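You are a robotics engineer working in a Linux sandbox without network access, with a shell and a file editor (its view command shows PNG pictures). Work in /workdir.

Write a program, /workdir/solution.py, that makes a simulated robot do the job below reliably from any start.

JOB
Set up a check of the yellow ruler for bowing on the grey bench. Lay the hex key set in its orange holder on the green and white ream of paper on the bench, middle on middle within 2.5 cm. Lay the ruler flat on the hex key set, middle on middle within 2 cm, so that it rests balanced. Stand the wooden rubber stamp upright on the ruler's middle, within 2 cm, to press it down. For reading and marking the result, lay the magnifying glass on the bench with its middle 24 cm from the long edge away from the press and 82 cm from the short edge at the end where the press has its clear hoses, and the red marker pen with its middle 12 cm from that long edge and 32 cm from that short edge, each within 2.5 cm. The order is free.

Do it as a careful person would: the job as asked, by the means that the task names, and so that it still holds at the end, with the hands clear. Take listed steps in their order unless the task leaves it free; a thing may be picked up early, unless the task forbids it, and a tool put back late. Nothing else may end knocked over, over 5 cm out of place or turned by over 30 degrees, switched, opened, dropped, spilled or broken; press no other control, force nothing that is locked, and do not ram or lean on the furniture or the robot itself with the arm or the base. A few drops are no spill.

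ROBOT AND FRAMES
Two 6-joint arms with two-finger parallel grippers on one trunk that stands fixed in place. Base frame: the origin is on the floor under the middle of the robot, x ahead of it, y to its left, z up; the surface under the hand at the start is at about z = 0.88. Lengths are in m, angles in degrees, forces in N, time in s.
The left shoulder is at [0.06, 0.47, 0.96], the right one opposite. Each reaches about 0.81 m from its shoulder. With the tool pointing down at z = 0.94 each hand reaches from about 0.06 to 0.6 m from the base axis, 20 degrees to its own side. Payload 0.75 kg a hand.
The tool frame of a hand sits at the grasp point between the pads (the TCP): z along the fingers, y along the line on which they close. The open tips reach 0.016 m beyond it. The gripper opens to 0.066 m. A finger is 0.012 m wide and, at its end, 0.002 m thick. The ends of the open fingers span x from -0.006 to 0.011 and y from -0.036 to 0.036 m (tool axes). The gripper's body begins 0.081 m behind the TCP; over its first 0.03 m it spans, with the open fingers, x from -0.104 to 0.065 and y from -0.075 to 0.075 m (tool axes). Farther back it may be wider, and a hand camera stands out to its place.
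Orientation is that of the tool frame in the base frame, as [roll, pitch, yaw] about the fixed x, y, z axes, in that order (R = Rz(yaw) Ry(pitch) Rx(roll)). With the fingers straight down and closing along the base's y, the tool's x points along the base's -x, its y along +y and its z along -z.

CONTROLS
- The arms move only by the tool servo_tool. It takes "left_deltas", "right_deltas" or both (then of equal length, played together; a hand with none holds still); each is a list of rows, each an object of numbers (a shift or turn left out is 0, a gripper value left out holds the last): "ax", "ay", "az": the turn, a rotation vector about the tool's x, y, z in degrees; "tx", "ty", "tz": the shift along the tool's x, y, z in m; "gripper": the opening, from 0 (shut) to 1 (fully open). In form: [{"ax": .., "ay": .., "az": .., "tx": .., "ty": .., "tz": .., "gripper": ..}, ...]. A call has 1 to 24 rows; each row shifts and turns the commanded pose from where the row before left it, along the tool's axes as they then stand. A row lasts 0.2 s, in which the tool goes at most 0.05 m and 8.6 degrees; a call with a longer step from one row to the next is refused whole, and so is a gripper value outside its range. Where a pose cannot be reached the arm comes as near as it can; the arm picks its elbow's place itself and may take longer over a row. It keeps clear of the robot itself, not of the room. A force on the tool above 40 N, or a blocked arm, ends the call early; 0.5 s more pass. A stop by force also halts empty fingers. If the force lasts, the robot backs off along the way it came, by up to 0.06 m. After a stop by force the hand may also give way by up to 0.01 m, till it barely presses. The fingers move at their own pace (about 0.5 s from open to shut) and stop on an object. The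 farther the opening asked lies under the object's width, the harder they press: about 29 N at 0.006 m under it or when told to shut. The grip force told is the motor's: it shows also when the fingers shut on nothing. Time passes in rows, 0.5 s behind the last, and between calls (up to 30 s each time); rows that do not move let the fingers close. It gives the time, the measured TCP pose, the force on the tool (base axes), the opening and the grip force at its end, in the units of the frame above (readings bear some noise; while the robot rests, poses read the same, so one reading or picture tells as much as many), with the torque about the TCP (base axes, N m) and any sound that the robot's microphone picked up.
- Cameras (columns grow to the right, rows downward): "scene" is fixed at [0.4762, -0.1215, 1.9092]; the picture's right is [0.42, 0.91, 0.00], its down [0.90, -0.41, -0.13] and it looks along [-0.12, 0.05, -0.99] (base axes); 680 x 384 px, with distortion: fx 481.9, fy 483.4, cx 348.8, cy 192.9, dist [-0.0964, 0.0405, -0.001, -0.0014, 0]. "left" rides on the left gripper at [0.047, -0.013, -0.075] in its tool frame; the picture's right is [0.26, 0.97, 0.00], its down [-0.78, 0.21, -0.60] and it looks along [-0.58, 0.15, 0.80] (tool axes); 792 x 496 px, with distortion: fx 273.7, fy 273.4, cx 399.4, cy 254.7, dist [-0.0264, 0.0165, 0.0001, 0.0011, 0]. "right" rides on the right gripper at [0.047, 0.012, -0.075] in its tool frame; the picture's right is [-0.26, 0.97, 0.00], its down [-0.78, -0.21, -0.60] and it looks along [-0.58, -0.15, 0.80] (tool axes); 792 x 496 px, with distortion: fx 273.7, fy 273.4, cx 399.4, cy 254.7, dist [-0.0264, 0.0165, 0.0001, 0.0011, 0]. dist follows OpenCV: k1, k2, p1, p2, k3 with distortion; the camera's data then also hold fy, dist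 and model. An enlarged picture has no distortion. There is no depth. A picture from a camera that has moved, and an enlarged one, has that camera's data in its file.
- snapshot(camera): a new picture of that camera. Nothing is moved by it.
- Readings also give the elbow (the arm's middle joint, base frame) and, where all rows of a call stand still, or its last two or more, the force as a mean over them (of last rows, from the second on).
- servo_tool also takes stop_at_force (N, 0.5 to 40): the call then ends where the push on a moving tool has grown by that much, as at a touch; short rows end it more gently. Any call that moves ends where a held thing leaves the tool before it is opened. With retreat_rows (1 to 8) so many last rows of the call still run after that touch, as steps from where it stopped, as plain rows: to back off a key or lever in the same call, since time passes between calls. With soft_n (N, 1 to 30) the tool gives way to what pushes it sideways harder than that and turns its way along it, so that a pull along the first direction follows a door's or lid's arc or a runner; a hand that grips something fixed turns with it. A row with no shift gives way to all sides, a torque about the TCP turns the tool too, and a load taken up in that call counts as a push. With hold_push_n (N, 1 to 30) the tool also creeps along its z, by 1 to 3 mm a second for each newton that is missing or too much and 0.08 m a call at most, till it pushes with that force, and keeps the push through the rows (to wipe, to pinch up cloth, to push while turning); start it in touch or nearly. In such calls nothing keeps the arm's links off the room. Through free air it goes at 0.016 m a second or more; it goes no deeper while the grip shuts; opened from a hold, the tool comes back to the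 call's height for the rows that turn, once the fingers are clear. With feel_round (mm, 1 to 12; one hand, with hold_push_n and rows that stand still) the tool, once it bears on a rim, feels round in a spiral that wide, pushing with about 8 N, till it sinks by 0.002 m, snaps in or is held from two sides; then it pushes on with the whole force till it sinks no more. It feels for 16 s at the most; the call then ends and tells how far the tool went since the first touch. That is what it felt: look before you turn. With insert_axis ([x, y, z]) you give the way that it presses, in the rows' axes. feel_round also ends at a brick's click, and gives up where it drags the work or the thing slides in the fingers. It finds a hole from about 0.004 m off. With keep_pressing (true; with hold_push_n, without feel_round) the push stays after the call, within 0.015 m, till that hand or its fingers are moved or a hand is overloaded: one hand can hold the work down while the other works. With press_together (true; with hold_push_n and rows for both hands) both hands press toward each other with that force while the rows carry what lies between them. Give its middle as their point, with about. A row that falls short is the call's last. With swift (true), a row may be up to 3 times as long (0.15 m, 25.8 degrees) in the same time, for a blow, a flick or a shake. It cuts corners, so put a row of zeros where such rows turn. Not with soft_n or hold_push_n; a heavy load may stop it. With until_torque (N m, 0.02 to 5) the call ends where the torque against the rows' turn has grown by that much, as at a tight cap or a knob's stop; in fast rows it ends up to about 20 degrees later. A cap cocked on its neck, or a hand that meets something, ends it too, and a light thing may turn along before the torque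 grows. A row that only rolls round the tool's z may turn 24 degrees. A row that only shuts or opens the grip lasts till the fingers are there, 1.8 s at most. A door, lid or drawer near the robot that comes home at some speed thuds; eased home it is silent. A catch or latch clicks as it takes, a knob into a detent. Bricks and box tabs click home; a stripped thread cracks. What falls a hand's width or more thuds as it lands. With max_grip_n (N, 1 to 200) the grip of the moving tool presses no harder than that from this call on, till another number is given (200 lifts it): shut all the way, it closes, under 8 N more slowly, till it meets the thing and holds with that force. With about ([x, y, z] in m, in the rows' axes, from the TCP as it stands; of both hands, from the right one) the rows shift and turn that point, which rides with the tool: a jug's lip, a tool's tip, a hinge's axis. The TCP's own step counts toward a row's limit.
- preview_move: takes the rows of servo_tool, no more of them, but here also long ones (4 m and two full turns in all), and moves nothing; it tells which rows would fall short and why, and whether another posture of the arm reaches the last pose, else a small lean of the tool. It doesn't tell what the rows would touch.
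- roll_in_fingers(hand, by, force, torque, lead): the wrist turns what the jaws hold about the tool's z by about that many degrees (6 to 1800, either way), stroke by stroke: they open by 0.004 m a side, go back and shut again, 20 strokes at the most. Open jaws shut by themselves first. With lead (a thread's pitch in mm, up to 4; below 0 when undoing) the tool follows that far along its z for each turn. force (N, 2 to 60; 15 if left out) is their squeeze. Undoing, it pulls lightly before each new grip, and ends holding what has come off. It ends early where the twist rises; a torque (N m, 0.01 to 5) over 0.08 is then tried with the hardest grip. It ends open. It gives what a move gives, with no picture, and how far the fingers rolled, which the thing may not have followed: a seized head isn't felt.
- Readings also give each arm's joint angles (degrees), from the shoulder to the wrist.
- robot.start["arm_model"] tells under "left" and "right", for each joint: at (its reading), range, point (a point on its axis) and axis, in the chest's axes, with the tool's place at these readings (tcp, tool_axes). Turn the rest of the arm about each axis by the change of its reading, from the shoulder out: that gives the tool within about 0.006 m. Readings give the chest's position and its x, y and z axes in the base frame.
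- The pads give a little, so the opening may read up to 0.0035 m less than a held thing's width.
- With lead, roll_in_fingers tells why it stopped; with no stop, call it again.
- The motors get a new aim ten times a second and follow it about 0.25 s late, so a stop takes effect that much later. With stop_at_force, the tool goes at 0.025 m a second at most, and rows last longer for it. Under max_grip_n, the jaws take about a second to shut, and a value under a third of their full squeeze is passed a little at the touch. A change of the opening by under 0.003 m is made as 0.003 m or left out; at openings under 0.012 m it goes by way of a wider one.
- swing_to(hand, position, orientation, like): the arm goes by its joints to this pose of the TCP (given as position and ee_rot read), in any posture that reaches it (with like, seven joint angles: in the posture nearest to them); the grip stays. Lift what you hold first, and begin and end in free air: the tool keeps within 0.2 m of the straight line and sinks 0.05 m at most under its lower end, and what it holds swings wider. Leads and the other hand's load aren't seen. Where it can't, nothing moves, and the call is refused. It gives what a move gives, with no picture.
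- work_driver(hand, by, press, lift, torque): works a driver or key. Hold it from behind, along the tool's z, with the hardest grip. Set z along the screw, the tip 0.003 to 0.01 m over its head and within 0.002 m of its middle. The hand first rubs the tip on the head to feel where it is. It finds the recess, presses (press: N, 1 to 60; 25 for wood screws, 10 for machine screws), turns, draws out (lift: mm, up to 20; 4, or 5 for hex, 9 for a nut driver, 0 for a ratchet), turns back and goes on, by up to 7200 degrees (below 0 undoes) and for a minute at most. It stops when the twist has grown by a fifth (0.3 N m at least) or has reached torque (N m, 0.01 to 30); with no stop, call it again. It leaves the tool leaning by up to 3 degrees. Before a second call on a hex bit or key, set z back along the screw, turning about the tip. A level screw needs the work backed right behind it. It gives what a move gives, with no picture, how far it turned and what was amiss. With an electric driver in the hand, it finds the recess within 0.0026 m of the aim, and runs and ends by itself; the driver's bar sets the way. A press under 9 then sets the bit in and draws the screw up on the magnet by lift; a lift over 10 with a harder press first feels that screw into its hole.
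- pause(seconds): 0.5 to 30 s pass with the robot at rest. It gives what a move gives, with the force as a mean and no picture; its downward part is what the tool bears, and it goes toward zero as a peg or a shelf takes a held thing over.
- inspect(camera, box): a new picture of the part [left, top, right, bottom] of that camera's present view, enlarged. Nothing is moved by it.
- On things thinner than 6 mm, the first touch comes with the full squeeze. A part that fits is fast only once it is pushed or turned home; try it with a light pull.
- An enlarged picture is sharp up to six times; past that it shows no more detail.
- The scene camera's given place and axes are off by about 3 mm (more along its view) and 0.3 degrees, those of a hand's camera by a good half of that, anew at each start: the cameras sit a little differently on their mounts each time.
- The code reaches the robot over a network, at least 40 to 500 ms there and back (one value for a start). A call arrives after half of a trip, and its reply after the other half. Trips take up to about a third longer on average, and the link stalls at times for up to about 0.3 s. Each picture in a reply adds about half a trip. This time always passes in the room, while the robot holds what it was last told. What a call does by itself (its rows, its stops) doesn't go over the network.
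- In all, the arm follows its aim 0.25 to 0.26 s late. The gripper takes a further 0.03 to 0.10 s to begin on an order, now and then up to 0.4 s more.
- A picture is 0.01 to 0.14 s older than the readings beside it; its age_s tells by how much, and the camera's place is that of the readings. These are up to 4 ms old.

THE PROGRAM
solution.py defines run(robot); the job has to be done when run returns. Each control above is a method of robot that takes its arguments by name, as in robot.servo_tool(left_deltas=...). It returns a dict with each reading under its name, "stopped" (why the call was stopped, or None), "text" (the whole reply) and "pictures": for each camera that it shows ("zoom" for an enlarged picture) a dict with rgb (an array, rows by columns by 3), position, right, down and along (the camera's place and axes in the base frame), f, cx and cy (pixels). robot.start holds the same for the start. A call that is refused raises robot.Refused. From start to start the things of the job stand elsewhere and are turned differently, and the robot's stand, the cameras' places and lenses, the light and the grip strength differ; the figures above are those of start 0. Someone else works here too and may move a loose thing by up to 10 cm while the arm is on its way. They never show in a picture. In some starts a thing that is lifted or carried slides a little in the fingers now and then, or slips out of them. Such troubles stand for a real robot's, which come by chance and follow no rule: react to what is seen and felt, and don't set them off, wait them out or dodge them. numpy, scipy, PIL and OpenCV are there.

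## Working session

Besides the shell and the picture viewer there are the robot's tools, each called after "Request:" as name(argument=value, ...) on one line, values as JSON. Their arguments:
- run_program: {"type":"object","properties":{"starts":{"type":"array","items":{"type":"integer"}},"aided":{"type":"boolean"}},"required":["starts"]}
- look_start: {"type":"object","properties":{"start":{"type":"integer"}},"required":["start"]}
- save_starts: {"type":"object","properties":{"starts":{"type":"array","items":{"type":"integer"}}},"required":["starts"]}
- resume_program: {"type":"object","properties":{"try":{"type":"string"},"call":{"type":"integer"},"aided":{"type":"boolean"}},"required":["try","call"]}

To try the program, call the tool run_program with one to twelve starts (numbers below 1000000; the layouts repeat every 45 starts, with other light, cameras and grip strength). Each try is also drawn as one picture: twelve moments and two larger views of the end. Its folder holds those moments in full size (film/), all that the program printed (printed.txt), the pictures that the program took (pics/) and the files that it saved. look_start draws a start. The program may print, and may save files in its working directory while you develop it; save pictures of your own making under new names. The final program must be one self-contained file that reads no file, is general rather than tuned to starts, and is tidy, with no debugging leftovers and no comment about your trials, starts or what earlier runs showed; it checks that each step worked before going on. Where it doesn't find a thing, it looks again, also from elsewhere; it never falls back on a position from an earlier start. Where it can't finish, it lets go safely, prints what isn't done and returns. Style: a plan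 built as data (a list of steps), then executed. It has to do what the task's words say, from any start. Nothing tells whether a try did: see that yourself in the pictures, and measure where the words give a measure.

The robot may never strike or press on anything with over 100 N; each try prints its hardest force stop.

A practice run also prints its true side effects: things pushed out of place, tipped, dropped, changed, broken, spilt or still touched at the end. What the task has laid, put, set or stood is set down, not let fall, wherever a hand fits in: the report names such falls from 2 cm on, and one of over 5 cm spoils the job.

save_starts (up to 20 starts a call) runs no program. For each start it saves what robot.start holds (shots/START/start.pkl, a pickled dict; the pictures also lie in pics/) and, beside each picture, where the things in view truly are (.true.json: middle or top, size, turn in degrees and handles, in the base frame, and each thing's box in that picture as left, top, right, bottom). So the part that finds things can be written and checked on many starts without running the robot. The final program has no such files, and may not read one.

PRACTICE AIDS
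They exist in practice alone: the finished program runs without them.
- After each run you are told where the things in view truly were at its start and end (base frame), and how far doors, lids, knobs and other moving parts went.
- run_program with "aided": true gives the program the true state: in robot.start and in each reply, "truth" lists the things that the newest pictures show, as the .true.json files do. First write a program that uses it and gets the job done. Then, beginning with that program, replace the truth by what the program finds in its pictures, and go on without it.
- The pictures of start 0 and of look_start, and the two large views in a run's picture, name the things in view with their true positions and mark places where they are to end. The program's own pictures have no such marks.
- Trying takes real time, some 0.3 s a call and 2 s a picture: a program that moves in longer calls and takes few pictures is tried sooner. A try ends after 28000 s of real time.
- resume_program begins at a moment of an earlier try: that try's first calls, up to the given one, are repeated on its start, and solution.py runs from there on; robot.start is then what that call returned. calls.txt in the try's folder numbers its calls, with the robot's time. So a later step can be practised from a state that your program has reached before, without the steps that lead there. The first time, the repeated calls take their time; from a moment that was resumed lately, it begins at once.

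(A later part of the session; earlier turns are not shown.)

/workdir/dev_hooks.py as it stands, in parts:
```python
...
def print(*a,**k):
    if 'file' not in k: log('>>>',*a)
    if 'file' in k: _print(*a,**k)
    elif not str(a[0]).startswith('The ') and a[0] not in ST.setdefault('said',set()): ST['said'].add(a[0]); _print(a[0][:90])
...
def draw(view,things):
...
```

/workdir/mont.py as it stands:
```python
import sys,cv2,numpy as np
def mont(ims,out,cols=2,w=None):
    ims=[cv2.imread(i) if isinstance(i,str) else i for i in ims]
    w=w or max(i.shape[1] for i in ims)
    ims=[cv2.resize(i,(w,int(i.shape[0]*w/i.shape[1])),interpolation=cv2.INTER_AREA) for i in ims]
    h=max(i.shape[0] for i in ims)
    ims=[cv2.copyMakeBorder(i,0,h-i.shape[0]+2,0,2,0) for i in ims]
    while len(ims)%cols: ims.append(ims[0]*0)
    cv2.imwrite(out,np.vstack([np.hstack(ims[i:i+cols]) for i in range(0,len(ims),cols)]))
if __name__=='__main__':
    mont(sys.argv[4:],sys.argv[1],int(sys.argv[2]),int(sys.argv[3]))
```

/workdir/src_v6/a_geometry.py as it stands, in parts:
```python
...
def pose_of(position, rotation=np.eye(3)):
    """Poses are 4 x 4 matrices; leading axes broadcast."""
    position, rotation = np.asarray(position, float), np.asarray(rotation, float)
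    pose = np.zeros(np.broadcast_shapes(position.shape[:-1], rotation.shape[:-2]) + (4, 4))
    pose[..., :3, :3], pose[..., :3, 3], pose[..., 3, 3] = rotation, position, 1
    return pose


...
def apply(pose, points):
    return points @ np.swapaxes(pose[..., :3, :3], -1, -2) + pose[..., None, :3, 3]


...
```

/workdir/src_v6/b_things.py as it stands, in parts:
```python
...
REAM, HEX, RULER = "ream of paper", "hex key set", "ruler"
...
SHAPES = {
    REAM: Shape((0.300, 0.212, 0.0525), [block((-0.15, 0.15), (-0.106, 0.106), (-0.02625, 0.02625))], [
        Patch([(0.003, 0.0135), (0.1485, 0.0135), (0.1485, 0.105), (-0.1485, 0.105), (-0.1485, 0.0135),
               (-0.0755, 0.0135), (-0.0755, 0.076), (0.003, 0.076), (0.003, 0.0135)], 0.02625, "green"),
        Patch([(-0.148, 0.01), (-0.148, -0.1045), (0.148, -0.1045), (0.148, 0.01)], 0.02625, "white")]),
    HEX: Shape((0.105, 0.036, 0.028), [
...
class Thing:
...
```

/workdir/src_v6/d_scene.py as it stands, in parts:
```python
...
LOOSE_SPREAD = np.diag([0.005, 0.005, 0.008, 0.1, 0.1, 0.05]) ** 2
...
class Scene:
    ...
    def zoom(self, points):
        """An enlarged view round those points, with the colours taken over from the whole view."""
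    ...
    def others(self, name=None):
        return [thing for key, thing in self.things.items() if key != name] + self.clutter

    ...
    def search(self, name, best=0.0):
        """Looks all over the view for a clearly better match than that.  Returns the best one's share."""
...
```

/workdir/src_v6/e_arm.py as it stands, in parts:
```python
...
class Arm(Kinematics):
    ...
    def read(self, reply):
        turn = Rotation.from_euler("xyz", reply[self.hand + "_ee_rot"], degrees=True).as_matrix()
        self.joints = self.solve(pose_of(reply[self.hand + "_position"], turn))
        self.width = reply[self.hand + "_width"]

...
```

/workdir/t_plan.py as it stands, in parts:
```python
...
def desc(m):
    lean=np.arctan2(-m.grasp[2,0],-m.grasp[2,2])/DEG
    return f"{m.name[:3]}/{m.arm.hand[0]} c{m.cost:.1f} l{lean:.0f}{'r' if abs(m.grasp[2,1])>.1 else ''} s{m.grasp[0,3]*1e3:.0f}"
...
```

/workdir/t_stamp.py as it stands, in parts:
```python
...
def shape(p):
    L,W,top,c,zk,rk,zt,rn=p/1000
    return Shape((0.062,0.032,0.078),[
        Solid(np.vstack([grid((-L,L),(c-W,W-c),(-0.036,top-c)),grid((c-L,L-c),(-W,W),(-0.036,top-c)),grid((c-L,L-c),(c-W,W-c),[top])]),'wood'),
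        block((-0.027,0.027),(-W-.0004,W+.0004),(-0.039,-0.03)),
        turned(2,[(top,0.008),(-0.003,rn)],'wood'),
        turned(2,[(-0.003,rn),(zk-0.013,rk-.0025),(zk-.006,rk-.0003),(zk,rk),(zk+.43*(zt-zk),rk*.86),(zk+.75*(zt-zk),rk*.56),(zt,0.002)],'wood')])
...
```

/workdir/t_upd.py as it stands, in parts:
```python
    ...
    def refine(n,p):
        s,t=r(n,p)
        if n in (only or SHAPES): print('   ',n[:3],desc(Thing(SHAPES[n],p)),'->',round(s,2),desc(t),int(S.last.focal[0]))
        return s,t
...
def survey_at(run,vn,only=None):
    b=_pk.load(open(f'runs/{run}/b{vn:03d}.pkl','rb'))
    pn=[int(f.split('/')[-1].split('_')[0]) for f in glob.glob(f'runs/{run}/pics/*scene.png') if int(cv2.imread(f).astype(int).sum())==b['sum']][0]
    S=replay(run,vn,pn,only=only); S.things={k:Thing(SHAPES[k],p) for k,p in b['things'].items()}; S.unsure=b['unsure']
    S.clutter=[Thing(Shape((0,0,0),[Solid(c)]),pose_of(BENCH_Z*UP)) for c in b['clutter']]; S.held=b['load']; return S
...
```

```bash
cd /workdir && cat dev_hooks.py t_upd.py fr.py ev.sh; ./ev.sh 029_start189; ls runs/029_start189 | head -80
```

```text
# ---- DEV
import pickle,time,traceback
FORCE={}
NOEDGE=0
np.set_printoptions(precision=1,suppress=True,linewidth=170)
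LAG=[]; LOG=open('dev.txt','w'); ST=dict(n=0,t=0,truth={},calls=0); U=np.r_[[1e3]*3,[1/DEG]*3]
def log(*a): print(f"[{ST['calls']} t{ST['t']:.0f}]",*a,file=LOG,flush=True)
_print=print
def print(*a,**k):
    if 'file' not in k: log('>>>',*a)
    if 'file' in k: _print(*a,**k)
    elif not str(a[0]).startswith('The ') and a[0] not in ST.setdefault('said',set()): ST['said'].add(a[0]); _print(a[0][:90])
class Spy:
    def __init__(s,r): s.r=r; s.start=r.start
    def __getattr__(s,n):
        if n=='Refused': return s.r.Refused
        def f(**k):
            o=getattr(s.r,n)(**k); ST['calls']+=1
            if 't' in o: ST['t']=o['t']; ST['last']=o
            if n=='snapshot' and k['camera']=='scene' and ST.get('sum',0) is None: ST['sum']=int(o['pictures']['scene']['rgb'].astype(int).sum())
            for t in o.get('truth') or []: ST['truth'][t['name']]=t
            if o.get('stopped') or 'hear' in o.get('text','') or 'sound' in o.get('text',''): log('STOP/SOUND',n,o.get('stopped'),o['text'][:300].replace('\n',' / '))
            return o
        return f
def draw(view,things):
    im=view.image[:,:,::-1].astype('u1').copy()
    for b in view.blockers:
        for s in b.shape.solids:
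            a,e,_=s.outline(apply(inverse(b.pose),view.eye[None])[0])
            for p,q in zip(apply(b.pose,a),apply(b.pose,e)):
                px,ok=view.project(p+np.linspace(0,1,20)[:,None]*(q-p))
                for u in px[ok]: cv2.circle(im,tuple(u.round().astype(int)),0,(255,255,0),-1)
    for t in things:
        pts,off,_=match_outline(view,t,[o for o in things if o is not t],6)
        for u,o in zip(view.project(pts)[0],off):
            cv2.circle(im,tuple(u.round().astype(int)),1,(0,0,255) if not np.isfinite(o) else (255,0,0) if abs(o)<2.5 else (255,0,255),-1)
    return im
def save(view,things,tag):
    ST['n']+=1
    pickle.dump(dict(png=cv2.imencode('.jpg',view.image.astype('u1'),[1,97])[1],focal=view.focal,centre=view.centre,lens=view.lens,pose=view.pose,grey=view.grey,
        blockers=[([s.corners for s in b.shape.solids],b.pose) for b in view.blockers],things=[(k,t.pose) for t in things for k,sh in SHAPES.items() if sh is t.shape],
        edges=ST['job'].scene.edges),open(f"v{ST['n']:03d}_{tag}.pkl",'wb'))
    cv2.imwrite(f"v{ST['n']:03d}_{tag}.jpg",draw(view,things),[1,80]); return ST['n']
def wrap(cls,name):
    def deco(f):
        old=getattr(cls,name); setattr(cls,name,lambda self,*a,**k:f(old,self,*a,**k))
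    return deco
_fc=fit_camera
def fit_camera(view,things,spread,reach):
    p=view.pose; info,share=_fc(view,things,spread,reach); n=save(view,things,'hand')
    post=np.linalg.inv(np.linalg.inv(spread)+info)
    log(f'  look v{n} reach {reach} share {share:.2f} moved',twist_between(p,view.pose)*U,'sd',np.sqrt(np.diag(post))*U,'grey',view.grey.round()); return info,share
@wrap(Job,'look_at')
def _(old,s,arm,name):
    b=s.scene.things.get(name); v=old(s,arm,name)
    log('    shares',{k[:3]:round(float(a),2) for k,t in s.scene.things.items() if (a:=agreement(v,t,s.scene.others(k))) is not None},'target moved',(twist_between(b.pose,s.scene.things[name].pose)*U)[[0,1,5]] if b else '')
    return v
@wrap(Job,'look_at_load')
def _(old,s,view):
    g=s.load.grasp; old(s,view); t=Thing(SHAPES[s.load.name],s.load.arm.pose@inverse(s.load.grasp))
    n=save(view,[t],'load'); log(f'    load v{n} share',agreement(view,t,[]),'change in tool axes',twist_between(inverse(g),inverse(s.load.grasp))*U,'width %.1f'%(s.load.arm.width*1e3))
@wrap(Job,'survey')
def _(old,s):
    before=dict(things={k:t.pose for k,t in s.scene.things.items()},unsure=set(s.scene.unsure),clutter=[t.shape.corners for t in s.scene.clutter],load=s.load and s.load.name); ST['sum']=None
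    try: old(s)
    finally:
        pickle.dump(dict(before,sum=ST['sum']),open(f"b{ST['n']+1:03d}.pkl",'wb'))
        n=save(s.scene.view,list(s.scene.things.values()),'scene'); o=''
        for k,t in s.scene.things.items():
            o+=f' {k[:3]}:{t.pose[0,3]:.3f},{t.pose[1,3]:.3f},{t.bottom():.3f},{heading(t.pose)/DEG:.0f}'+('' if t.pose[2,2]>.9997 else 'RP'+str(Rotation.from_matrix(t.pose[:3,:3]).as_euler('xyz',degrees=True)[:2].round()))
            if k in ST['truth']: o+=str((t.pose[:3,3]-ST['truth'][k]['centre'])*1e3)
        log(f'survey v{n}',o); log('   miss',{st.name[:3]:round(1e3*float(np.linalg.norm(s.scene.things[st.name].pose[:2,3]-s.goal(st)[0]))) for st in PLAN if st.name in s.scene.things and s.is_ready(st)})
@wrap(Job,'next_move')
def _(old,s):
    m=old(s); z=m.grasp[:3,2]
    log(f"MOVE {m.name} {m.arm.hand} cost {m.cost:.1f} {'SLIDE ' if m.slides else ''}lean {np.arctan2(-m.grasp[2,0],-m.grasp[2,2])/DEG:.0f} up {m.end[2,2]:.0f} roll {np.arcsin(m.grasp[2,1])/DEG:.0f} s {m.grasp[0,3]*1e3:.0f} to",m.end[:3,3]*1e3,f"yaw {heading(m.end)/DEG:.0f}"); return m
@wrap(Arm,'settle_at')
def _(old,s,pose,*a):
    c=ST['calls']; old(s,pose,*a); log('    settled in',ST['calls']-c,twist_between(pose,s.pose)*U,'trim',s.trim/DEG*10)
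@wrap(Arm,'line_to')
def _(old,s,pose,*a):
    d=twist_between(s.pose,pose)[:3]*1e3; old(s,pose,*a); log('      line',d,'off',twist_between(pose,s.pose)*U)
@wrap(Job,'travel')
def _(old,s,arm,goal,*a):
    old(s,arm,goal,*a); log('  travelled',arm.hand,'off',twist_between(goal,arm.pose)*U,'q',(arm.joints/DEG).round())
RNG=np.random.default_rng(); DROPS={}
@wrap(Arm,'follow')
def _(old,s,path,*a):
    ld=ST['job'].load
    if ld and a and a[0]==.02 and len(path)>6 and DROPS.get(ld.name,0)<FORCE.get(ld.name,0):
        DROPS[ld.name]=DROPS.get(ld.name,0)+1; k=int(RNG.integers(3,len(path))); old(s,path[:k],*a)
        log('FORCED DROP',ld.name,k,len(path),(s.pose@inverse(ld.grasp))[:3,3]*1e3); s.grip(s.width+.006); s.grip(0); raise Trouble('dropped on purpose')
    b=s.joints
    try: old(s,path,*a)
    finally: LAG.append(dict(hand=s.hand,before=b,path=np.array(path),after=s.joints,cmd=s.solve(s.command),way=s.way,trim=s.trim,g=s.weight_torques(s.joints),touch='zs' in ST,call=ST['calls'],width=s.width))
    if 'zs' in ST: ST['zs'].append(s.pose[:3,3]*1e3)
@wrap(Arm,'lower_till_touch')
def _(old,s,pose,deep):
    ST['zs']=[s.pose[:3,3]*1e3]
    try: return old(s,pose,deep)
    finally:
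        z=np.array(ST.pop('zs'))-pose[:3,3]*1e3; log('    touch z',z[:,2],'xy',z[-1,:2])
@wrap(Arm,'grip')
def _(old,s,o):
    p=s.pose; old(s,o); log(f'    grip {o*1e3:.1f} -> {s.width*1e3:.1f} f',ST['last'][s.hand+'_grasp_force'],'moved',twist_between(p,s.pose)*U)
@wrap(Job,'check_scene')
def _(old,s,arm):
    try: old(s,arm)
    finally:
        v=s.scene.view; n=save(v,list(s.scene.things.values()),'check')
        log(f'    check v{n}',{k[:3]:round(float(a),2) for k,t in s.scene.things.items() if (a:=agreement(v,t,s.scene.others(k))) is not None})
@wrap(Arm,'measure_mount')
def _(old,s,view):
    m=old(s,view); log('    mount',(m-view.pose)[:3,3]*1e3); return m
_fe=find_edge
def find_edge(view,things,outward,places,span,lighter):
    r=_fe(view,things,outward,places,span,lighter); cam=ST['job'].scene.camera; log('edge',cam,lighter,r and (round(r[0]/DEG,1),round(r[1],4)))
    return None if cam=='scene' and NOEDGE>=2-lighter else r
@wrap(Job,'make_move')
def _(old,s):
    try: return old(s)
    except (ValueError,QhullError): log('>>> Trouble: EXCEPTION',traceback.format_exc()); raise
def run(robot):
    try: ST['job']=Job(Spy(robot)); ST['job'].run()
    except Exception: log(traceback.format_exc()); raise
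    finally: pickle.dump(LAG,open('lag.pkl','wb')); log('RSS',__import__('resource').getrusage(0).ru_maxrss//1024)
from t_tip import *
import re
def pic_of(run,call):
    """number of the scene picture of the survey that ended at that call"""
    c=[l.split() for l in open(f'runs/{run}/calls.txt')]; 
    return c
def replay(run,vn,pn,set_=None,only=None):
    S=scene_at(run,vn,pn); r=S.refine
    def refine(n,p):
        s,t=r(n,p)
        if n in (only or SHAPES): print('   ',n[:3],desc(Thing(SHAPES[n],p)),'->',round(s,2),desc(t),int(S.last.focal[0]))
        return s,t
    S.refine=refine
    for k,p in (set_ or {}).items(): S.things[k]=Thing(SHAPES[k],p); S.unsure.add(k)
    return S
def survey_at(run,vn,only=None):
    b=_pk.load(open(f'runs/{run}/b{vn:03d}.pkl','rb'))
    pn=[int(f.split('/')[-1].split('_')[0]) for f in glob.glob(f'runs/{run}/pics/*scene.png') if int(cv2.imread(f).astype(int).sum())==b['sum']][0]
    S=replay(run,vn,pn,only=only); S.things={k:Thing(SHAPES[k],p) for k,p in b['things'].items()}; S.unsure=b['unsure']
    S.clutter=[Thing(Shape((0,0,0),[Solid(c)]),pose_of(BENCH_Z*UP)) for c in b['clutter']]; S.held=b['load']; return S
import pickle as _pk
if __name__=='__main__':
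    run,vn=sys.argv[1].split(':'); only=[k for k in SHAPES if any(k.startswith(a) for a in sys.argv[2:])]
    S=survey_at(run,int(vn),only); S.update([k for k in SHAPES if k!=S.held])
    for k,t in S.things.items(): print(k[:3],desc(t))
    if only and only[0] in S.things: t=S.things[only[0]]; cv2.imwrite('pics/m.jpg',cv2.resize(draw(S.zoom(apply(t.pose,t.shape.corners)),list(S.things.values()),8,2),None,fx=.75,fy=.75,interpolation=cv2.INTER_AREA))
import sys,glob,cv2,numpy as np
# fr.py run tags... : montage of overlay pictures
from mont import mont
r=sys.argv[1]; ims=[cv2.imread(glob.glob(f'runs/{r}/v{int(n):03d}_*.jpg')[0]) for n in sys.argv[2:]]
ims=[cv2.resize(i,(600,int(600*i.shape[0]/i.shape[1])),interpolation=cv2.INTER_AREA) for i in ims]
H=max(i.shape[0] for i in ims); ims=[np.pad(i,((0,H-i.shape[0]),(0,0),(0,0))) for i in ims]
while len(ims)%2: ims.append(0*ims[0])
cv2.imwrite('pics/m.jpg',np.vstack([np.hstack(ims[i:i+2]) for i in range(0,len(ims),2)]))
#!/bin/bash
# events of a run: ev.sh 014_start45
grep "MOVE\|Trouble\|STOP\|FORCED" runs/$1/dev.txt | sed 's/STOP\/SOUND servo_tool //; s/; the commanded.*//; s/>>> Trouble: the .* arm stopped.*//; s/  */ /g' | awk 'NF>2' | awk '{k=$0; sub(/^\[[^]]*\]/,"",k); if(k!=p) print; p=k}' | cut -c1-130
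[11 t4] MOVE marker pen left cost 1.7 lean 0 up 1 roll 0 s 2 to [377.2 153.4 889.2] yaw 50
[20 t34] >>> Trouble: the marker pen is not where it was.
[31 t44] MOVE marker pen left cost 1.5 lean 0 up 1 roll 0 s 2 to [377.2 153.4 889.2] yaw 50
[92 t136] MOVE magnifying glass right cost 2.3 lean 0 up 1 roll 0 s 10 to [ 499.9 -342.3 889. ] yaw 70
[154 t227] MOVE hex key set left cost 6.8 lean 30 up 1 roll -11 s -16 to [514.2 -7.5 946.5] yaw -30
[176 t278] stopped in row 12 (left hand): the held thing left the tool
[192 t290] >>> Trouble: no way was found to go on.
b001.pkl
b007.pkl
b018.pkl
b030.pkl
b036.pkl
b037.pkl
b038.pkl
b039.pkl
calls.txt
dev.txt
film
film.png
lag.pkl
pics
printed.txt
solution.py
v001_scene.jpg
v001_scene.pkl
v002_hand.jpg
v002_hand.pkl
v003_check.jpg
v003_check.pkl
v004_hand.jpg
v004_hand.pkl
v005_check.jpg
v005_check.pkl
v006_hand.jpg
v006_hand.pkl
v007_scene.jpg
v007_scene.pkl
v008_check.jpg
v008_check.pkl
v009_hand.jpg
v009_hand.pkl
v010_check.jpg
v010_check.pkl
v011_hand.jpg
v011_hand.pkl
v012_hand.jpg
v012_hand.pkl
v013_check.jpg
v013_check.pkl
v014_hand.jpg
v014_hand.pkl
v015_load.jpg
v015_load.pkl
v016_hand.jpg
v016_hand.pkl
v017_load.jpg
v017_load.pkl
v018_scene.jpg
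v018_scene.pkl
v019_hand.jpg
v019_hand.pkl
v020_check.jpg
v020_check.pkl
v021_hand.jpg
v021_hand.pkl
v022_check.jpg
v022_check.pkl
v023_hand.jpg
v023_hand.pkl
v024_hand.jpg
v024_hand.pkl
v025_check.jpg
v025_check.pkl
v026_hand.jpg
v026_hand.pkl
v027_load.jpg
v027_load.pkl
v028_hand.jpg
v028_hand.pkl
v029_load.jpg
v029_load.pkl
v030_scene.jpg
v030_scene.pkl
v031_check.jpg
v031_check.pkl
v032_hand.jpg
v032_hand.pkl
```

```bash
cd /workdir && sed -n '/^\[154/,$p' runs/029_start189/dev.txt | cut -c1-200 | head -60; python3 fr.py 029_start189 30 34 35 36
```

```text
[154 t227] survey v30  rea:0.514,-0.007,0.880,-0 hex:0.474,0.145,0.880,-0 rul:0.455,-0.215,0.880,0 rub:0.345,-0.373,0.880,0 mar:0.379,0.152,0.880,50 mag:0.498,-0.345,0.880,71
[154 t227]    miss {'hex': 158, 'mar': 4, 'mag': 6}
[154 t227] MOVE hex key set left cost 6.8 lean 30 up 1 roll -11 s -16 to [514.2  -7.5 946.5] yaw -30
[154 t227] >>> The left hand carries the hex key set.
[155 t243]     grip 46.1 -> 46.5 f 0.1 moved [-1.4  3.4  1.  -0.3  0.2  0.5]
[157 t251]   travelled left off [ 1.1 -1.7 57.  -0.  -0.1 -0.3] q [-45.  15.  89.  21.  49. -55.]
[158 t251]     check v31 {'rea': 0.96, 'hex': 0.87, 'rul': 1.0, 'rub': 1.0, 'mar': 1.0, 'mag': 1.0}
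[159 t251]   look v32 reach 29 share 0.96 moved [-1.3  0.8  1.7 -0.   0.1 -0.1] sd [0.9 0.6 0.9 0.2 0.2 0.2] grey [168. 170. 160.]
[159 t251]     shares {'rea': 0.98, 'hex': 1.0, 'mar': 0.5} target moved [-0.1 -0.1  0.1]
[160 t255]   travelled left off [ 0.6  1.8 27.7  0.2 -0.2  0.3] q [-45.  16.  93.  24.  44. -58.]
[161 t255]     check v33 {'rea': 0.96, 'hex': 0.86, 'rul': 1.0, 'rub': 1.0, 'mag': 1.0}
[162 t255]   look v34 reach 20 share 0.91 moved [-0.3  0.2 -0.5  0.   0.  -0. ] sd [0.9 0.6 0.7 0.3 0.1 0.2] grey [164. 166. 156.]
[162 t255]     shares {'rea': 0.97, 'hex': 1.0, 'mar': 0.53} target moved [-0.2 -0.   0. ]
[163 t258]       line [-0.4 -2.   0. ] off [-0.1 -0.6  1.  -0.1 -0.  -0.1]
[163 t258]     settled in 1 [-0.1 -0.6  1.  -0.1 -0.  -0.1] trim [0. 0. 0. 0. 0. 0.]
[164 t259]       line [ 0.   0.1 -7.4] off [-0.1 -0.7  1.  -0.2 -0.2 -0.2]
[165 t260]       line [ 0.1  0.8 -8.4] off [-0.7  0.8 -1.3  0.1  0.3 -0.1]
[166 t262]       line [ 0.7 -0.7 -6.1] off [-0.   0.2  1.8 -0.   0.1  0. ]
[167 t263]       line [ 0.1 -0.1 -9.2] off [-1.   0.9  0.9 -0.   0.   0.2]
[168 t264]       line [ 1.  -0.7 -8.4] off [-0.7  0.4  1.3 -0.2 -0.1 -0.3]
[169 t264]   look v35 reach 22 share 0.85 moved [-0.5  0.2 -0.1  0.   0.  -0. ] sd [0.6 0.5 0.5 0.3 0.1 0.2] grey [164. 165. 154.]
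[169 t264]     shares {'rea': 0.95, 'hex': 1.0, 'mar': 0.13} target moved [ 0. -0. -0.]
[170 t266]       line [ 1.2 -0.5  0. ] off [ 0.2  0.2  1.8 -0.   0.   0.1]
[170 t266]     settled in 1 [ 0.2  0.2  1.8 -0.   0.   0.1] trim [0. 0. 0. 0. 0. 0.]
[171 t268]       line [-0.1 -0.1 -8.7] off [ 1.   1.1  0.6  0.1 -0.4  0.3]
[172 t269]       line [-1.  -1.1 -9.3] off [ 0.2  0.4  1.1 -0.2 -0.1 -0. ]
[173 t270]       line [-0.2 -0.5 -9.7] off [-0.3 -0.5  0.8 -0.2 -0.1  0.2]
[174 t272]       line [ 0.3  0.5 -1.8] off [-0.7 -0.4  0.6 -0.2  0.   0.1]
[174 t272]     settled in 1 [-0.7 -0.4  0.6 -0.2  0.   0.1] trim [0. 0. 0. 0. 0. 0.]
[175 t274]     grip 0.0 -> 35.9 f 33.1 moved [ 0.5  0.1 -0.2  0.1 -0.1 -0.4]
[176 t278] STOP/SOUND servo_tool stopped in row 12 (left hand): the held thing left the tool; the commanded pose is now the measured one t: 277.5 / left_position: [0.4812, 0.1095, 0.9959] / left_ee_ro
[176 t278] >>> Trouble: the left arm stopped in row 12 (left hand): the held thing left the tool; the commanded pose is now the measured one.
[177 t279]     grip 48.0 -> 47.8 f 0.1 moved [0. 0. 0. 0. 0. 0.]
[178 t281]       line [ 0.  0. 28.] off [ 0.8 -0.5  0.9 -0.2 -0.4 -0.2]
[180 t289]   travelled left off [-0.7  0.2 -0.9  0.  -0.2  0.5] q [-79. -29. 106.   4. 102.  -8.]
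[192 t290] survey v36  rea:0.514,-0.007,0.880,-0 rul:0.455,-0.215,0.880,0 rub:0.345,-0.373,0.880,0 mar:0.379,0.152,0.880,50 mag:0.498,-0.345,0.880,71 hex:0.464,0.138,0.880,-1RP[90.  0.]
[192 t290]    miss {'hex': 154, 'mar': 4, 'mag': 6}
[192 t290] >>> Trouble: no way was found to go on.
[199 t290] survey v37  rea:0.514,-0.007,0.880,-0 rul:0.455,-0.215,0.880,0 rub:0.345,-0.373,0.880,0 mar:0.379,0.152,0.880,50 mag:0.498,-0.345,0.880,71 hex:0.464,0.138,0.880,-1RP[90.  0.]
[199 t290]    miss {'hex': 154, 'mar': 4, 'mag': 6}
[199 t290] >>> Trouble: no way was found to go on.
[206 t290] survey v38  rea:0.514,-0.007,0.880,-0 rul:0.455,-0.215,0.880,0 rub:0.345,-0.373,0.880,0 mar:0.379,0.152,0.880,50 mag:0.498,-0.345,0.880,71 hex:0.464,0.138,0.880,-1RP[90.  0.]
[206 t290]    miss {'hex': 154, 'mar': 4, 'mag': 6}
[206 t290] >>> Trouble: no way was found to go on.
[213 t290] survey v39  rea:0.514,-0.007,0.880,-0 rul:0.455,-0.215,0.880,0 rub:0.345,-0.373,0.880,0 mar:0.379,0.152,0.880,50 mag:0.498,-0.345,0.880,71 hex:0.464,0.138,0.880,-1RP[90.  0.]
[213 t290]    miss {'hex': 154, 'mar': 4, 'mag': 6}
[213 t290] >>> Not done: hex key set, ruler, rubber stamp.
[213 t290] RSS 310
```

View /workdir/pics/m.jpg

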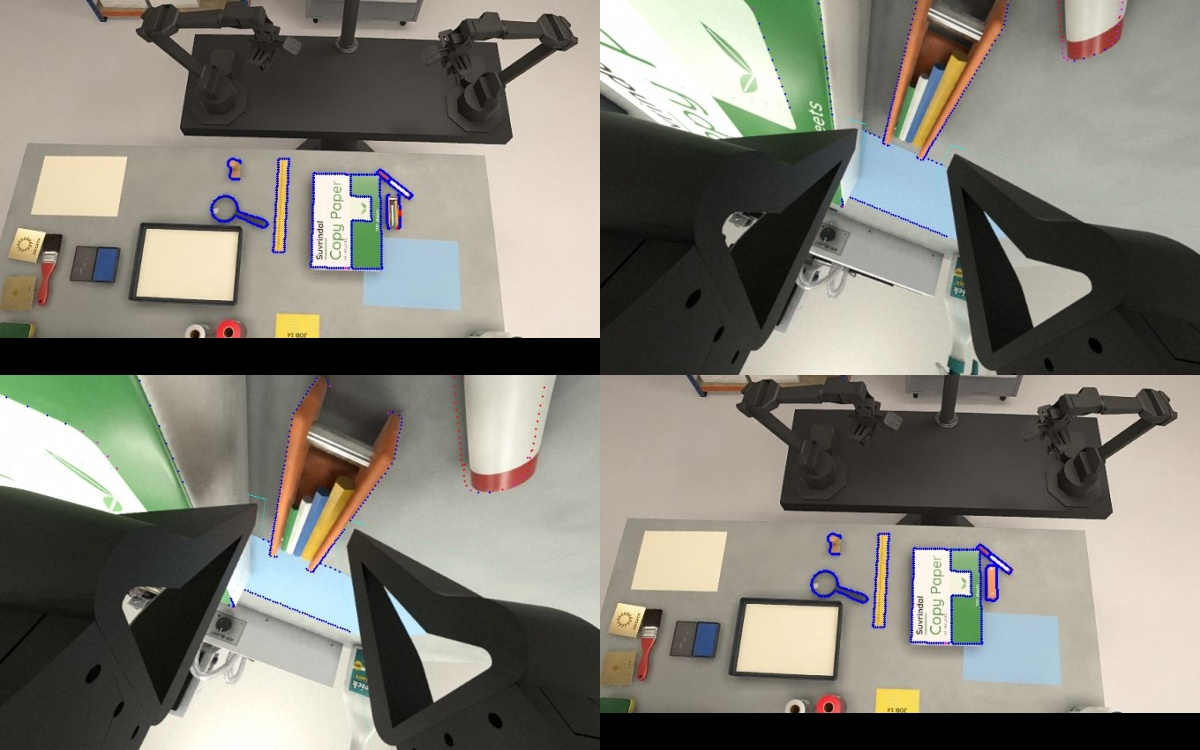

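```bash
cd /workdir; cat > t_slip.py <<'E'
import glob,re,collections
st=collections.defaultdict(lambda:[0,0]); rows=[]
for f in sorted(glob.glob('runs/*/dev.txt')):
    if int(f.split('/')[1][:3])<12: continue
    txt=open(f).read()
    if 'FORCED' in txt: continue
    cur=None;held=False
    for l in txt.split('\n'):
        m=re.search(r'MOVE (\w+).* (left|right) cost ([\d.]+) (SLIDE )?lean (-?\d+) up (-?\d+) roll (-?\d+) s (-?\d+)',l)
        if m: cur=m; held=False
        if cur and re.search(r'grip 0.0 -> [1-9]\d',l) and not cur[4]:
            held=True; key=(cur[1],abs(int(cur[7]))>3); st[key][0]+=1
        if cur and held and 'STOP' in l and 'left the tool' in l:
            st[key][1]+=1; held=False; rows.append((f.split('/')[1],cur[1],cur[5],cur[7],cur[8],re.search(r'row \d+',l)[0]))
for k in sorted(st): print(k,st[k])
print(*[r for r in rows if r[1]=='hex'],sep='\n')
E
python3 t_slip.py
```

```text
('hex', False) [57, 3]
('hex', True) [6, 3]
('magnifying', False) [57, 4]
('marker', False) [55, 2]
('marker', True) [1, 0]
('rubber', False) [54, 0]
('ruler', False) [70, 13]
('018_start68', 'hex', '23', '0', '0', 'row 7')
('022_start95', 'hex', '45', '0', '3', 'row 8')
('026_start140', 'hex', '45', '0', '3', 'row 13')
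('029_start189', 'hex', '30', '-11', '-16', 'row 12')
('029_start190', 'hex', '15', '-11', '3', 'row 20')
('029_start196', 'hex', '23', '-11', '-15', 'row 10')
```

```bash
cd /workdir && cat > t_slip.py <<'E'
import glob,re,collections
for f in sorted(glob.glob('runs/*/dev.txt')):
    if int(f.split('/')[1][:3])<16: continue
    txt=open(f).read()
    if 'FORCED' in txt: continue
    cur=None;held=False;out=[]
    for l in txt.split('\n'):
        m=re.search(r'MOVE (\w+).* (left|right) cost ([\d.]+) (SLIDE )?lean (-?\d+) up (-?\d+) roll (-?\d+) s (-?\d+)',l)
        if m: cur=m; held=False
        g=re.search(r'grip 0.0 -> ([1-9]\d\.\d) f ([\d.]+)',l)
        if cur and g and not cur[4]:
            held=True; out.append(f'{cur[1][:3]}'+(f'({cur[5]},{cur[7]},{cur[8]},w{g[1]})' if cur[1] in('hex','ruler') else '')); F=g[2]
        if cur and held and 'STOP' in l and 'left the tool' in l:
            held=False; out[-1]+='!!'+re.search(r'row (\d+)',l)[1]
    if any('!!' in o or ('hex' in o and ',0,' not in o[5:]) for o in out): print(f.split('/')[1],'F',F,*out)
E
python3 t_slip.py
```

```text
018_start68 F 29.1 hex(23,0,0,w35.6)!!7 hex(23,0,0,w35.6) rul(38,0,-33,w32.7) mag!!12 mag rub rub mar
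018_start69 F 33.0 hex(30,0,-1,w35.4) mar mag rul(15,0,-87,w32.7)!!7 rul(15,0,-87,w32.7) rul(38,0,-3,w32.7) rub
022_start95 F 33.3 hex(45,0,3,w35.4)!!8 hex(45,0,3,w35.4) mar rul(23,0,-14,w32.6)!!20 rul(30,0,-1,w32.6) rub mag
026_start136 F 33.0 hex(30,0,-1,w35.5) mar rul(38,0,-33,w32.8) rub mag!!15 mag
026_start140 F 33.0 hex(45,0,3,w35.3)!!13 hex(45,0,-3,w35.3) mar rul(30,0,-1,w32.9) rub mag!!6 mag
026_start144 F 33.5 mar mag hex(30,-11,-16,w35.9) rul(30,0,-16,w32.8) rub
026_start145 F 28.3 hex(0,0,2,w35.5) mar mag rul(15,0,3,w32.8) rul(7,0,-3,w33.0)!!16 rul(23,0,29,w32.8) rub
026_start148 F 32.7 hex(38,0,-2,w35.4) mar mag rul(7,0,3,w32.8) rul(38,0,18,w32.8)!!16 rul(38,0,18,w32.8) rub
027_start151 F 32.1 hex(23,-11,-15,w35.6) mar rul(7,0,3,w32.7) rub mag
028_start160 F 29.8 hex(38,0,-2,w35.4) mar rul(23,0,1,w32.7)!!14 rul(23,0,14,w32.9) rub mag
028_start180 F 30.5 mar mag hex(23,-11,-14,w37.1) rul(38,0,-33,w33.0) rub
028_start182 F 22.9 hex(45,0,-3,w35.6) mar rul(30,0,-1,w32.8)!!13 rul(30,0,-1,w32.8)!!9 rul(30,0,-1,w32.8) rub mag
029_start181 F 32.9 hex(30,0,-1,w35.4) mar rul(38,0,-33,w32.7)!!10 rul(38,0,-33,w32.7)!!9 rul(38,0,-33,w32.7)!!19 mag rul(-7,0,-1,w32.7)!!24 rul(38,0,33,w32.7) rub
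029_start189 F 33.1 mar mag hex(30,-11,-16,w35.9)!!12
029_start190 F 33.0 mar mag hex(15,-11,3,w37.2)!!20 hex(0,0,-2,w35.4) rul(0,0,17,w32.8)!!21
029_start192 F 20.3 mar!!7 mar hex(38,0,-17,w35.6) rul(38,0,-18,w33.1) rub mag!!19 mag
029_start194 F 32.7 hex(45,0,-18,w35.3) mar rul(38,0,-3,w32.9)!!7 rul(38,0,-3,w32.9) rub mag
029_start196 F 33.0 mag hex(23,-11,-15,w36.0)!!10 mar hex(30,0,-16,w35.5) mar!!10 mar rul(7,0,3,w32.9) rub
```

```bash
cd /workdir && cat t_tip.py | head -40; ./ev.sh 029_start190; grep "survey v5[0-9]" runs/029_start190/dev.txt | cut -c1-260; python3 t_upd.py 029_start190:52 rul mag
```

```text
from lib import *
import sys,time
# t_tip.py run scene_pic_no name : re-search one thing using the saved zooms after that scene picture
def scene_at(run,vn,pn):
    class F:
        zs=[load_pic(f) for f in sorted(glob.glob(f'runs/{run}/pics/*zoom.png')) if pn<int(f.split('/')[-1].split('_')[0])<pn+25]
    S=Scene(None); v,S.things,S.edges=load_view(run,vn); S.take_view(View(load_pic(f'runs/{run}/pics/{pn:03d}_scene.png')),'scene')
    def zoom(points):
        best=(0,S.view)
        for z in F.zs:
            zv=View(z); zv.grey=S.view.grey
            if zv.project(points)[1].all() and zv.focal[0]>best[0]:
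                (near,a),(far,b)=zv.project(MAP[::2,::2]),S.view.project(MAP[::2,::2]); zv.grey=S.view.grey*np.median((zv.colours(near)+1)[a&b]/(S.view.colours(far)+1)[a&b],0); best=(zv.focal[0],zv)
        S.last=best[1]; return best[1]
    S.zoom=zoom; return S
def desc(t): return f"{(t.pose[:3,3]*1e3).round()} rpy {Rotation.from_matrix(t.pose[:3,:3]).as_euler('xyz',degrees=True).round()}" if t else 'None'
if __name__=='__main__':
    from mont import mont
    ims=[]
    for a in sys.argv[1:]:
        run,vn,pn,name=a.split(','); name=[k for k in SHAPES if k.startswith(name)][0]
        S=scene_at(run,int(vn),int(pn)); old=S.things.pop(name,None); r=S.refine
        def refine(n,p):
            s,t=r(n,p); print('   ',desc(Thing(SHAPES[n],p)),'->',round(s,2),desc(t),int(S.last.focal[0])); return s,t
        S.refine=refine; t0=time.time(); S.search(name); t=S.things.get(name); print(a,'old',desc(old),'new',desc(t),round(time.time()-t0,1))
        if t:
            v=S.zoom(apply(t.pose,t.shape.corners)); im=draw(v,list(S.things.values())); 
            if v is S.view: c=v.project(t.pose[:3,3])[0].astype(int); im=draw(v,list(S.things.values()),scale=3)[max(0,3*c[1]-190):3*c[1]+190,max(0,3*c[0]-300):3*c[0]+300]
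            ims.append(cv2.resize(im,(600,380)))
    while len(ims)%2: ims.append(0*ims[0])
    cv2.imwrite('pics/m.jpg',np.vstack([np.hstack(ims[i:i+2]) for i in range(0,len(ims),2)]))
[17 t4] MOVE hex key set left cost 0.1 lean 0 up 1 roll 0 s 2 to [421.1 108.3 946.5] yaw -6
[26 t37] >>> Trouble: the hex key set is not where it was.
[44 t46] MOVE marker pen left cost 0.5 lean 0 up 1 roll 0 s -28 to [388.7 295.4 889.2] yaw 14
[108 t134] MOVE magnifying glass right cost 2.0 lean 0 up 1 roll 0 s 10 to [ 504. -205.2 889. ] yaw -86
[178 t231] MOVE hex key set left cost 6.5 lean 15 up 1 roll -11 s 3 to [421.2 108.4 946.5] yaw -16
[200 t302] stopped in row 20 (left hand): the held thing left the tool
[220 t314] MOVE hex key set left cost 0.1 lean 0 up 1 roll 0 s -2 to [421.2 108.3 946.5] yaw 94
[275 t387] MOVE ruler right cost 10.2 lean 0 up 1 roll 0 s 17 to [ 440. -500. 881.5] yaw -40
[306 t442] stopped in row 21 (right hand): the held thing left the tool
[325 t454] >>> Trouble: no way was found to go on.
[325 t454] survey v52  rea:0.421,0.108,0.880,4 rub:0.433,-0.277,0.880,180 mar:0.390,0.295,0.880,14 mag:0.505,-0.205,0.880,-85 hex:0.422,0.107,0.932,94 rul:0.483,-0.213,0.880,-13
[339 t454] survey v53  rea:0.421,0.108,0.880,4 rub:0.433,-0.277,0.880,180 mar:0.390,0.295,0.880,14 mag:0.505,-0.205,0.880,-85 hex:0.422,0.107,0.932,94 rul:0.483,-0.213,0.880,-13
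[353 t454] survey v54  rea:0.421,0.108,0.880,4 rub:0.433,-0.277,0.880,180 mar:0.390,0.295,0.880,14 mag:0.505,-0.205,0.880,-85 hex:0.422,0.107,0.932,94 rul:0.483,-0.213,0.880,-13
[367 t454] survey v55  rea:0.421,0.108,0.880,4 rub:0.433,-0.277,0.880,180 mar:0.390,0.295,0.880,14 mag:0.505,-0.205,0.880,-85 hex:0.422,0.107,0.932,94 rul:0.483,-0.213,0.880,-13
    rul [ 484. -222.  882.] rpy [  0.   0. -15.] -> 1.0 [ 483. -213.  882.] rpy [  0.   0. -13.] 1804
    mag [ 505. -205.  889.] rpy [  0.   0. -85.] -> 0.71 [ 505. -205.  889.] rpy [  0.   0. -85.] 1804
    mag [ 776. -414.  889.] rpy [ 0.  0. 90.] -> 0.0 None 1474
    mag [ 776. -471.  889.] rpy [ 0.  0. 90.] -> 0.21 [ 761. -463.  919.] rpy [ 0. -2. 88.] 1444
    mag [ 776. -278.  889.] rpy [ 0.  0. 90.] -> 0.18 [ 774. -276.  889.] rpy [ 0.  0. 92.] 1501
    mag [ 505. -205.  889.] rpy [  0.   0. -85.] -> 0.71 [ 505. -205.  889.] rpy [  0.   0. -85.] 1804
    mag [ 776. -414.  889.] rpy [ 0.  0. 90.] -> 0.0 None 1474
    mag [ 776. -471.  889.] rpy [ 0.  0. 90.] -> 0.21 [ 761. -463.  919.] rpy [ 0. -2. 88.] 1444
    mag [ 776. -278.  889.] rpy [ 0.  0. 90.] -> 0.18 [ 774. -276.  889.] rpy [ 0.  0. 92.] 1501
rea [421. 108. 906.] rpy [0. 0. 4.]
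rub [ 433. -277.  919.] rpy [  0.   0. 180.]
mar [390. 295. 889.] rpy [ 0.  0. 14.]
mag [ 505. -205.  889.] rpy [  0.   0. -85.]
hex [422. 107. 946.] rpy [ 0.  0. 94.]
rul [ 483. -213.  882.] rpy [  0.   0. -13.]
```

View /workdir/pics/m.jpg

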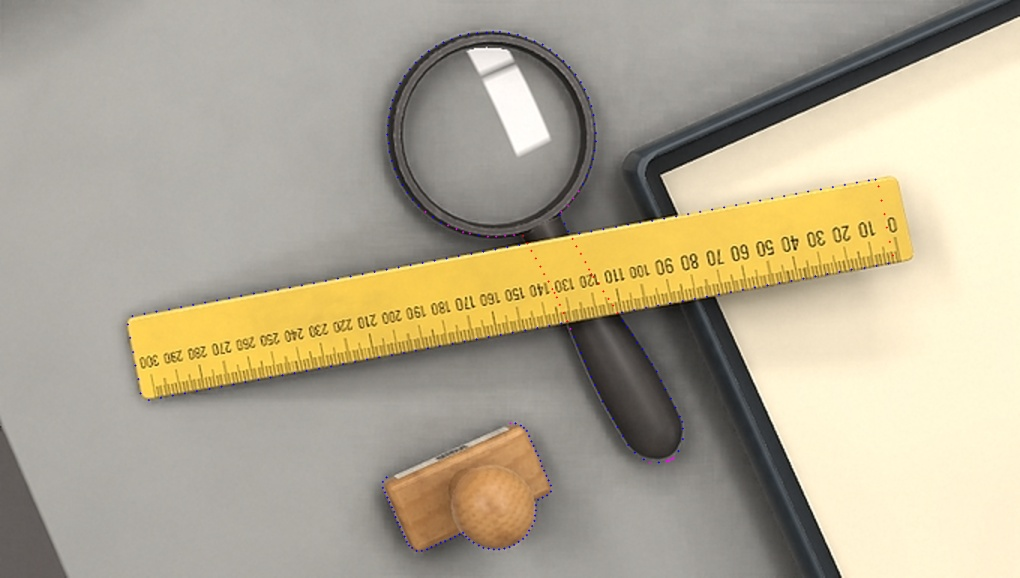

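```bash
cd /workdir && cat lib.py | head -40; cat > t_x.py <<'E'
from t_upd import *
import lib
S=survey_at('029_start190',52,['xx'])
ft=lib.__dict__['fit_thing']
def fit2(view,thing,others,spread,reach):
    a=desc(thing); r=ft(view,thing,others,spread,reach); print('      fit',a,'->',desc(thing),round(r,2)); return r
lib.__dict__['fit_thing']=fit2
print([ (t.shape.corners[:,:2]*1e3).round()[t.shape.corners[:,2]>0].tolist() for t in S.clutter])
print(S.refine(RULER,S.things[RULER].pose))
E
python3 t_x.py
```

```text
import glob
for _f in sorted(glob.glob('/workdir/'+__import__('os').environ.get('SRC','src')+'/[a-z]_*.py')): exec(compile(open(_f).read(),_f,'exec'))
np.set_printoptions(precision=3,suppress=True,linewidth=170)
def draw(view,things,reach=4,scale=1):
    im=cv2.resize(view.image[:,:,::-1].astype('u1'),None,fx=scale,fy=scale,interpolation=cv2.INTER_CUBIC)
    for b in view.blockers:
        for s in b.shape.solids:
            a,e,_=s.outline(apply(inverse(b.pose),view.eye[None])[0])
            for p,q in zip(apply(b.pose,a),apply(b.pose,e)):
                px,ok=view.project(p+np.linspace(0,1,30)[:,None]*(q-p))
                for u in px[ok]: cv2.circle(im,tuple(((u+.5)*scale-.5).round().astype(int)),0,(255,255,0),-1)
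    for t in things:
        pts,off,_=match_outline(view,t,[o for o in things if o is not t],reach)
        for u,o in zip(view.project(pts)[0],off):
            cv2.circle(im,tuple(((u+.5)*scale-.5).round().astype(int)),1,(0,0,255) if not np.isfinite(o) else (255,0,0) if abs(o)<2 else (255,0,255),-1)
    return im
def true_things(truth):
    out={}
    for t in truth:
        if t['name'] in SHAPES: out[t['name']]=Thing(SHAPES[t['name']],SHAPES[t['name']].lying_at(t['centre'][0],t['centre'][1],(t['yaw']-180)*DEG))
    return out
def tcp_of(r,h): return pose_of(r[h+'_position'],Rotation.from_euler('xyz',r[h+'_ee_rot'],degrees=True).as_matrix())
import pickle as _pk
def load_view(run,n):
    d=_pk.load(open(glob.glob(f'/workdir/runs/{run}/v{n:03d}_*.pkl')[0],'rb'))
    v=View.__new__(View); v.image=cv2.imdecode(d['png'],1).astype(np.float32); v.focal,v.centre,v.lens,v.pose,v.grey=(d[k] for k in('focal','centre','lens','pose','grey'))
    v.size=np.array(v.image.shape[1::-1]); v.blockers=[Thing(Shape((0,0,0),[Solid(c) for c in cs]),p) for cs,p in d['blockers']]
    return v,{k:Thing(SHAPES[k],p) for k,p in d['things']},d['edges']
def load_pic(path):
    import json
    d=json.load(open(path[:-4]+'.json')); d['rgb']=cv2.imread(path)[:,:,::-1]; return d
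[[[628.0, -563.0], [733.0, -568.0], [730.0, -708.0], [625.0, -705.0], [623.0, -578.0]], [[555.0, -513.0], [545.0, -498.0], [543.0, -468.0], [545.0, -190.0], [555.0, -183.0], [785.0, -185.0], [793.0, -208.0], [790.0, -510.0]]]
      fit [ 484. -222.  882.] rpy [  0.   0. -15.] -> [ 483. -213.  882.] rpy [  0.   0. -13.] 1.0
      fit [ 479. -210.  904.] rpy [  2.  -8. -13.] -> [ 482. -210.  904.] rpy [  2.  -8. -12.] 0.73
      fit [ 482. -210.  904.] rpy [  2.  -8. -12.] -> [ 482. -210.  904.] rpy [  2.  -8. -12.] 0.73
      fit [ 482. -210.  904.] rpy [  2.  -8. -12.] -> [ 482. -211.  902.] rpy [  3.  -8. -12.] 0.73
(np.float64(1.0), <lib.Thing object at 0x7fb8ca9c6450>)
```

```bash
cd /workdir && cat >> t_x.py <<'E'
t=Thing(SHAPES[RULER],pose_of((.482,-.211,.902),Rotation.from_euler('xyz',[3,-8,-12],degrees=True).as_matrix()))
v=S.zoom(apply(t.pose,t.shape.corners)); print(ft(v,t,S.others(RULER),LOOSE_SPREAD,20),desc(t))
cv2.imwrite('pics/m.jpg',cv2.resize(draw(v,[t]+S.others(RULER),8,2),None,fx=.75,fy=.75,interpolation=cv2.INTER_AREA))
E
python3 t_x.py | tail -1
```

```text
1.0 [ 482. -212.  896.] rpy [  6.  -6. -12.]
```

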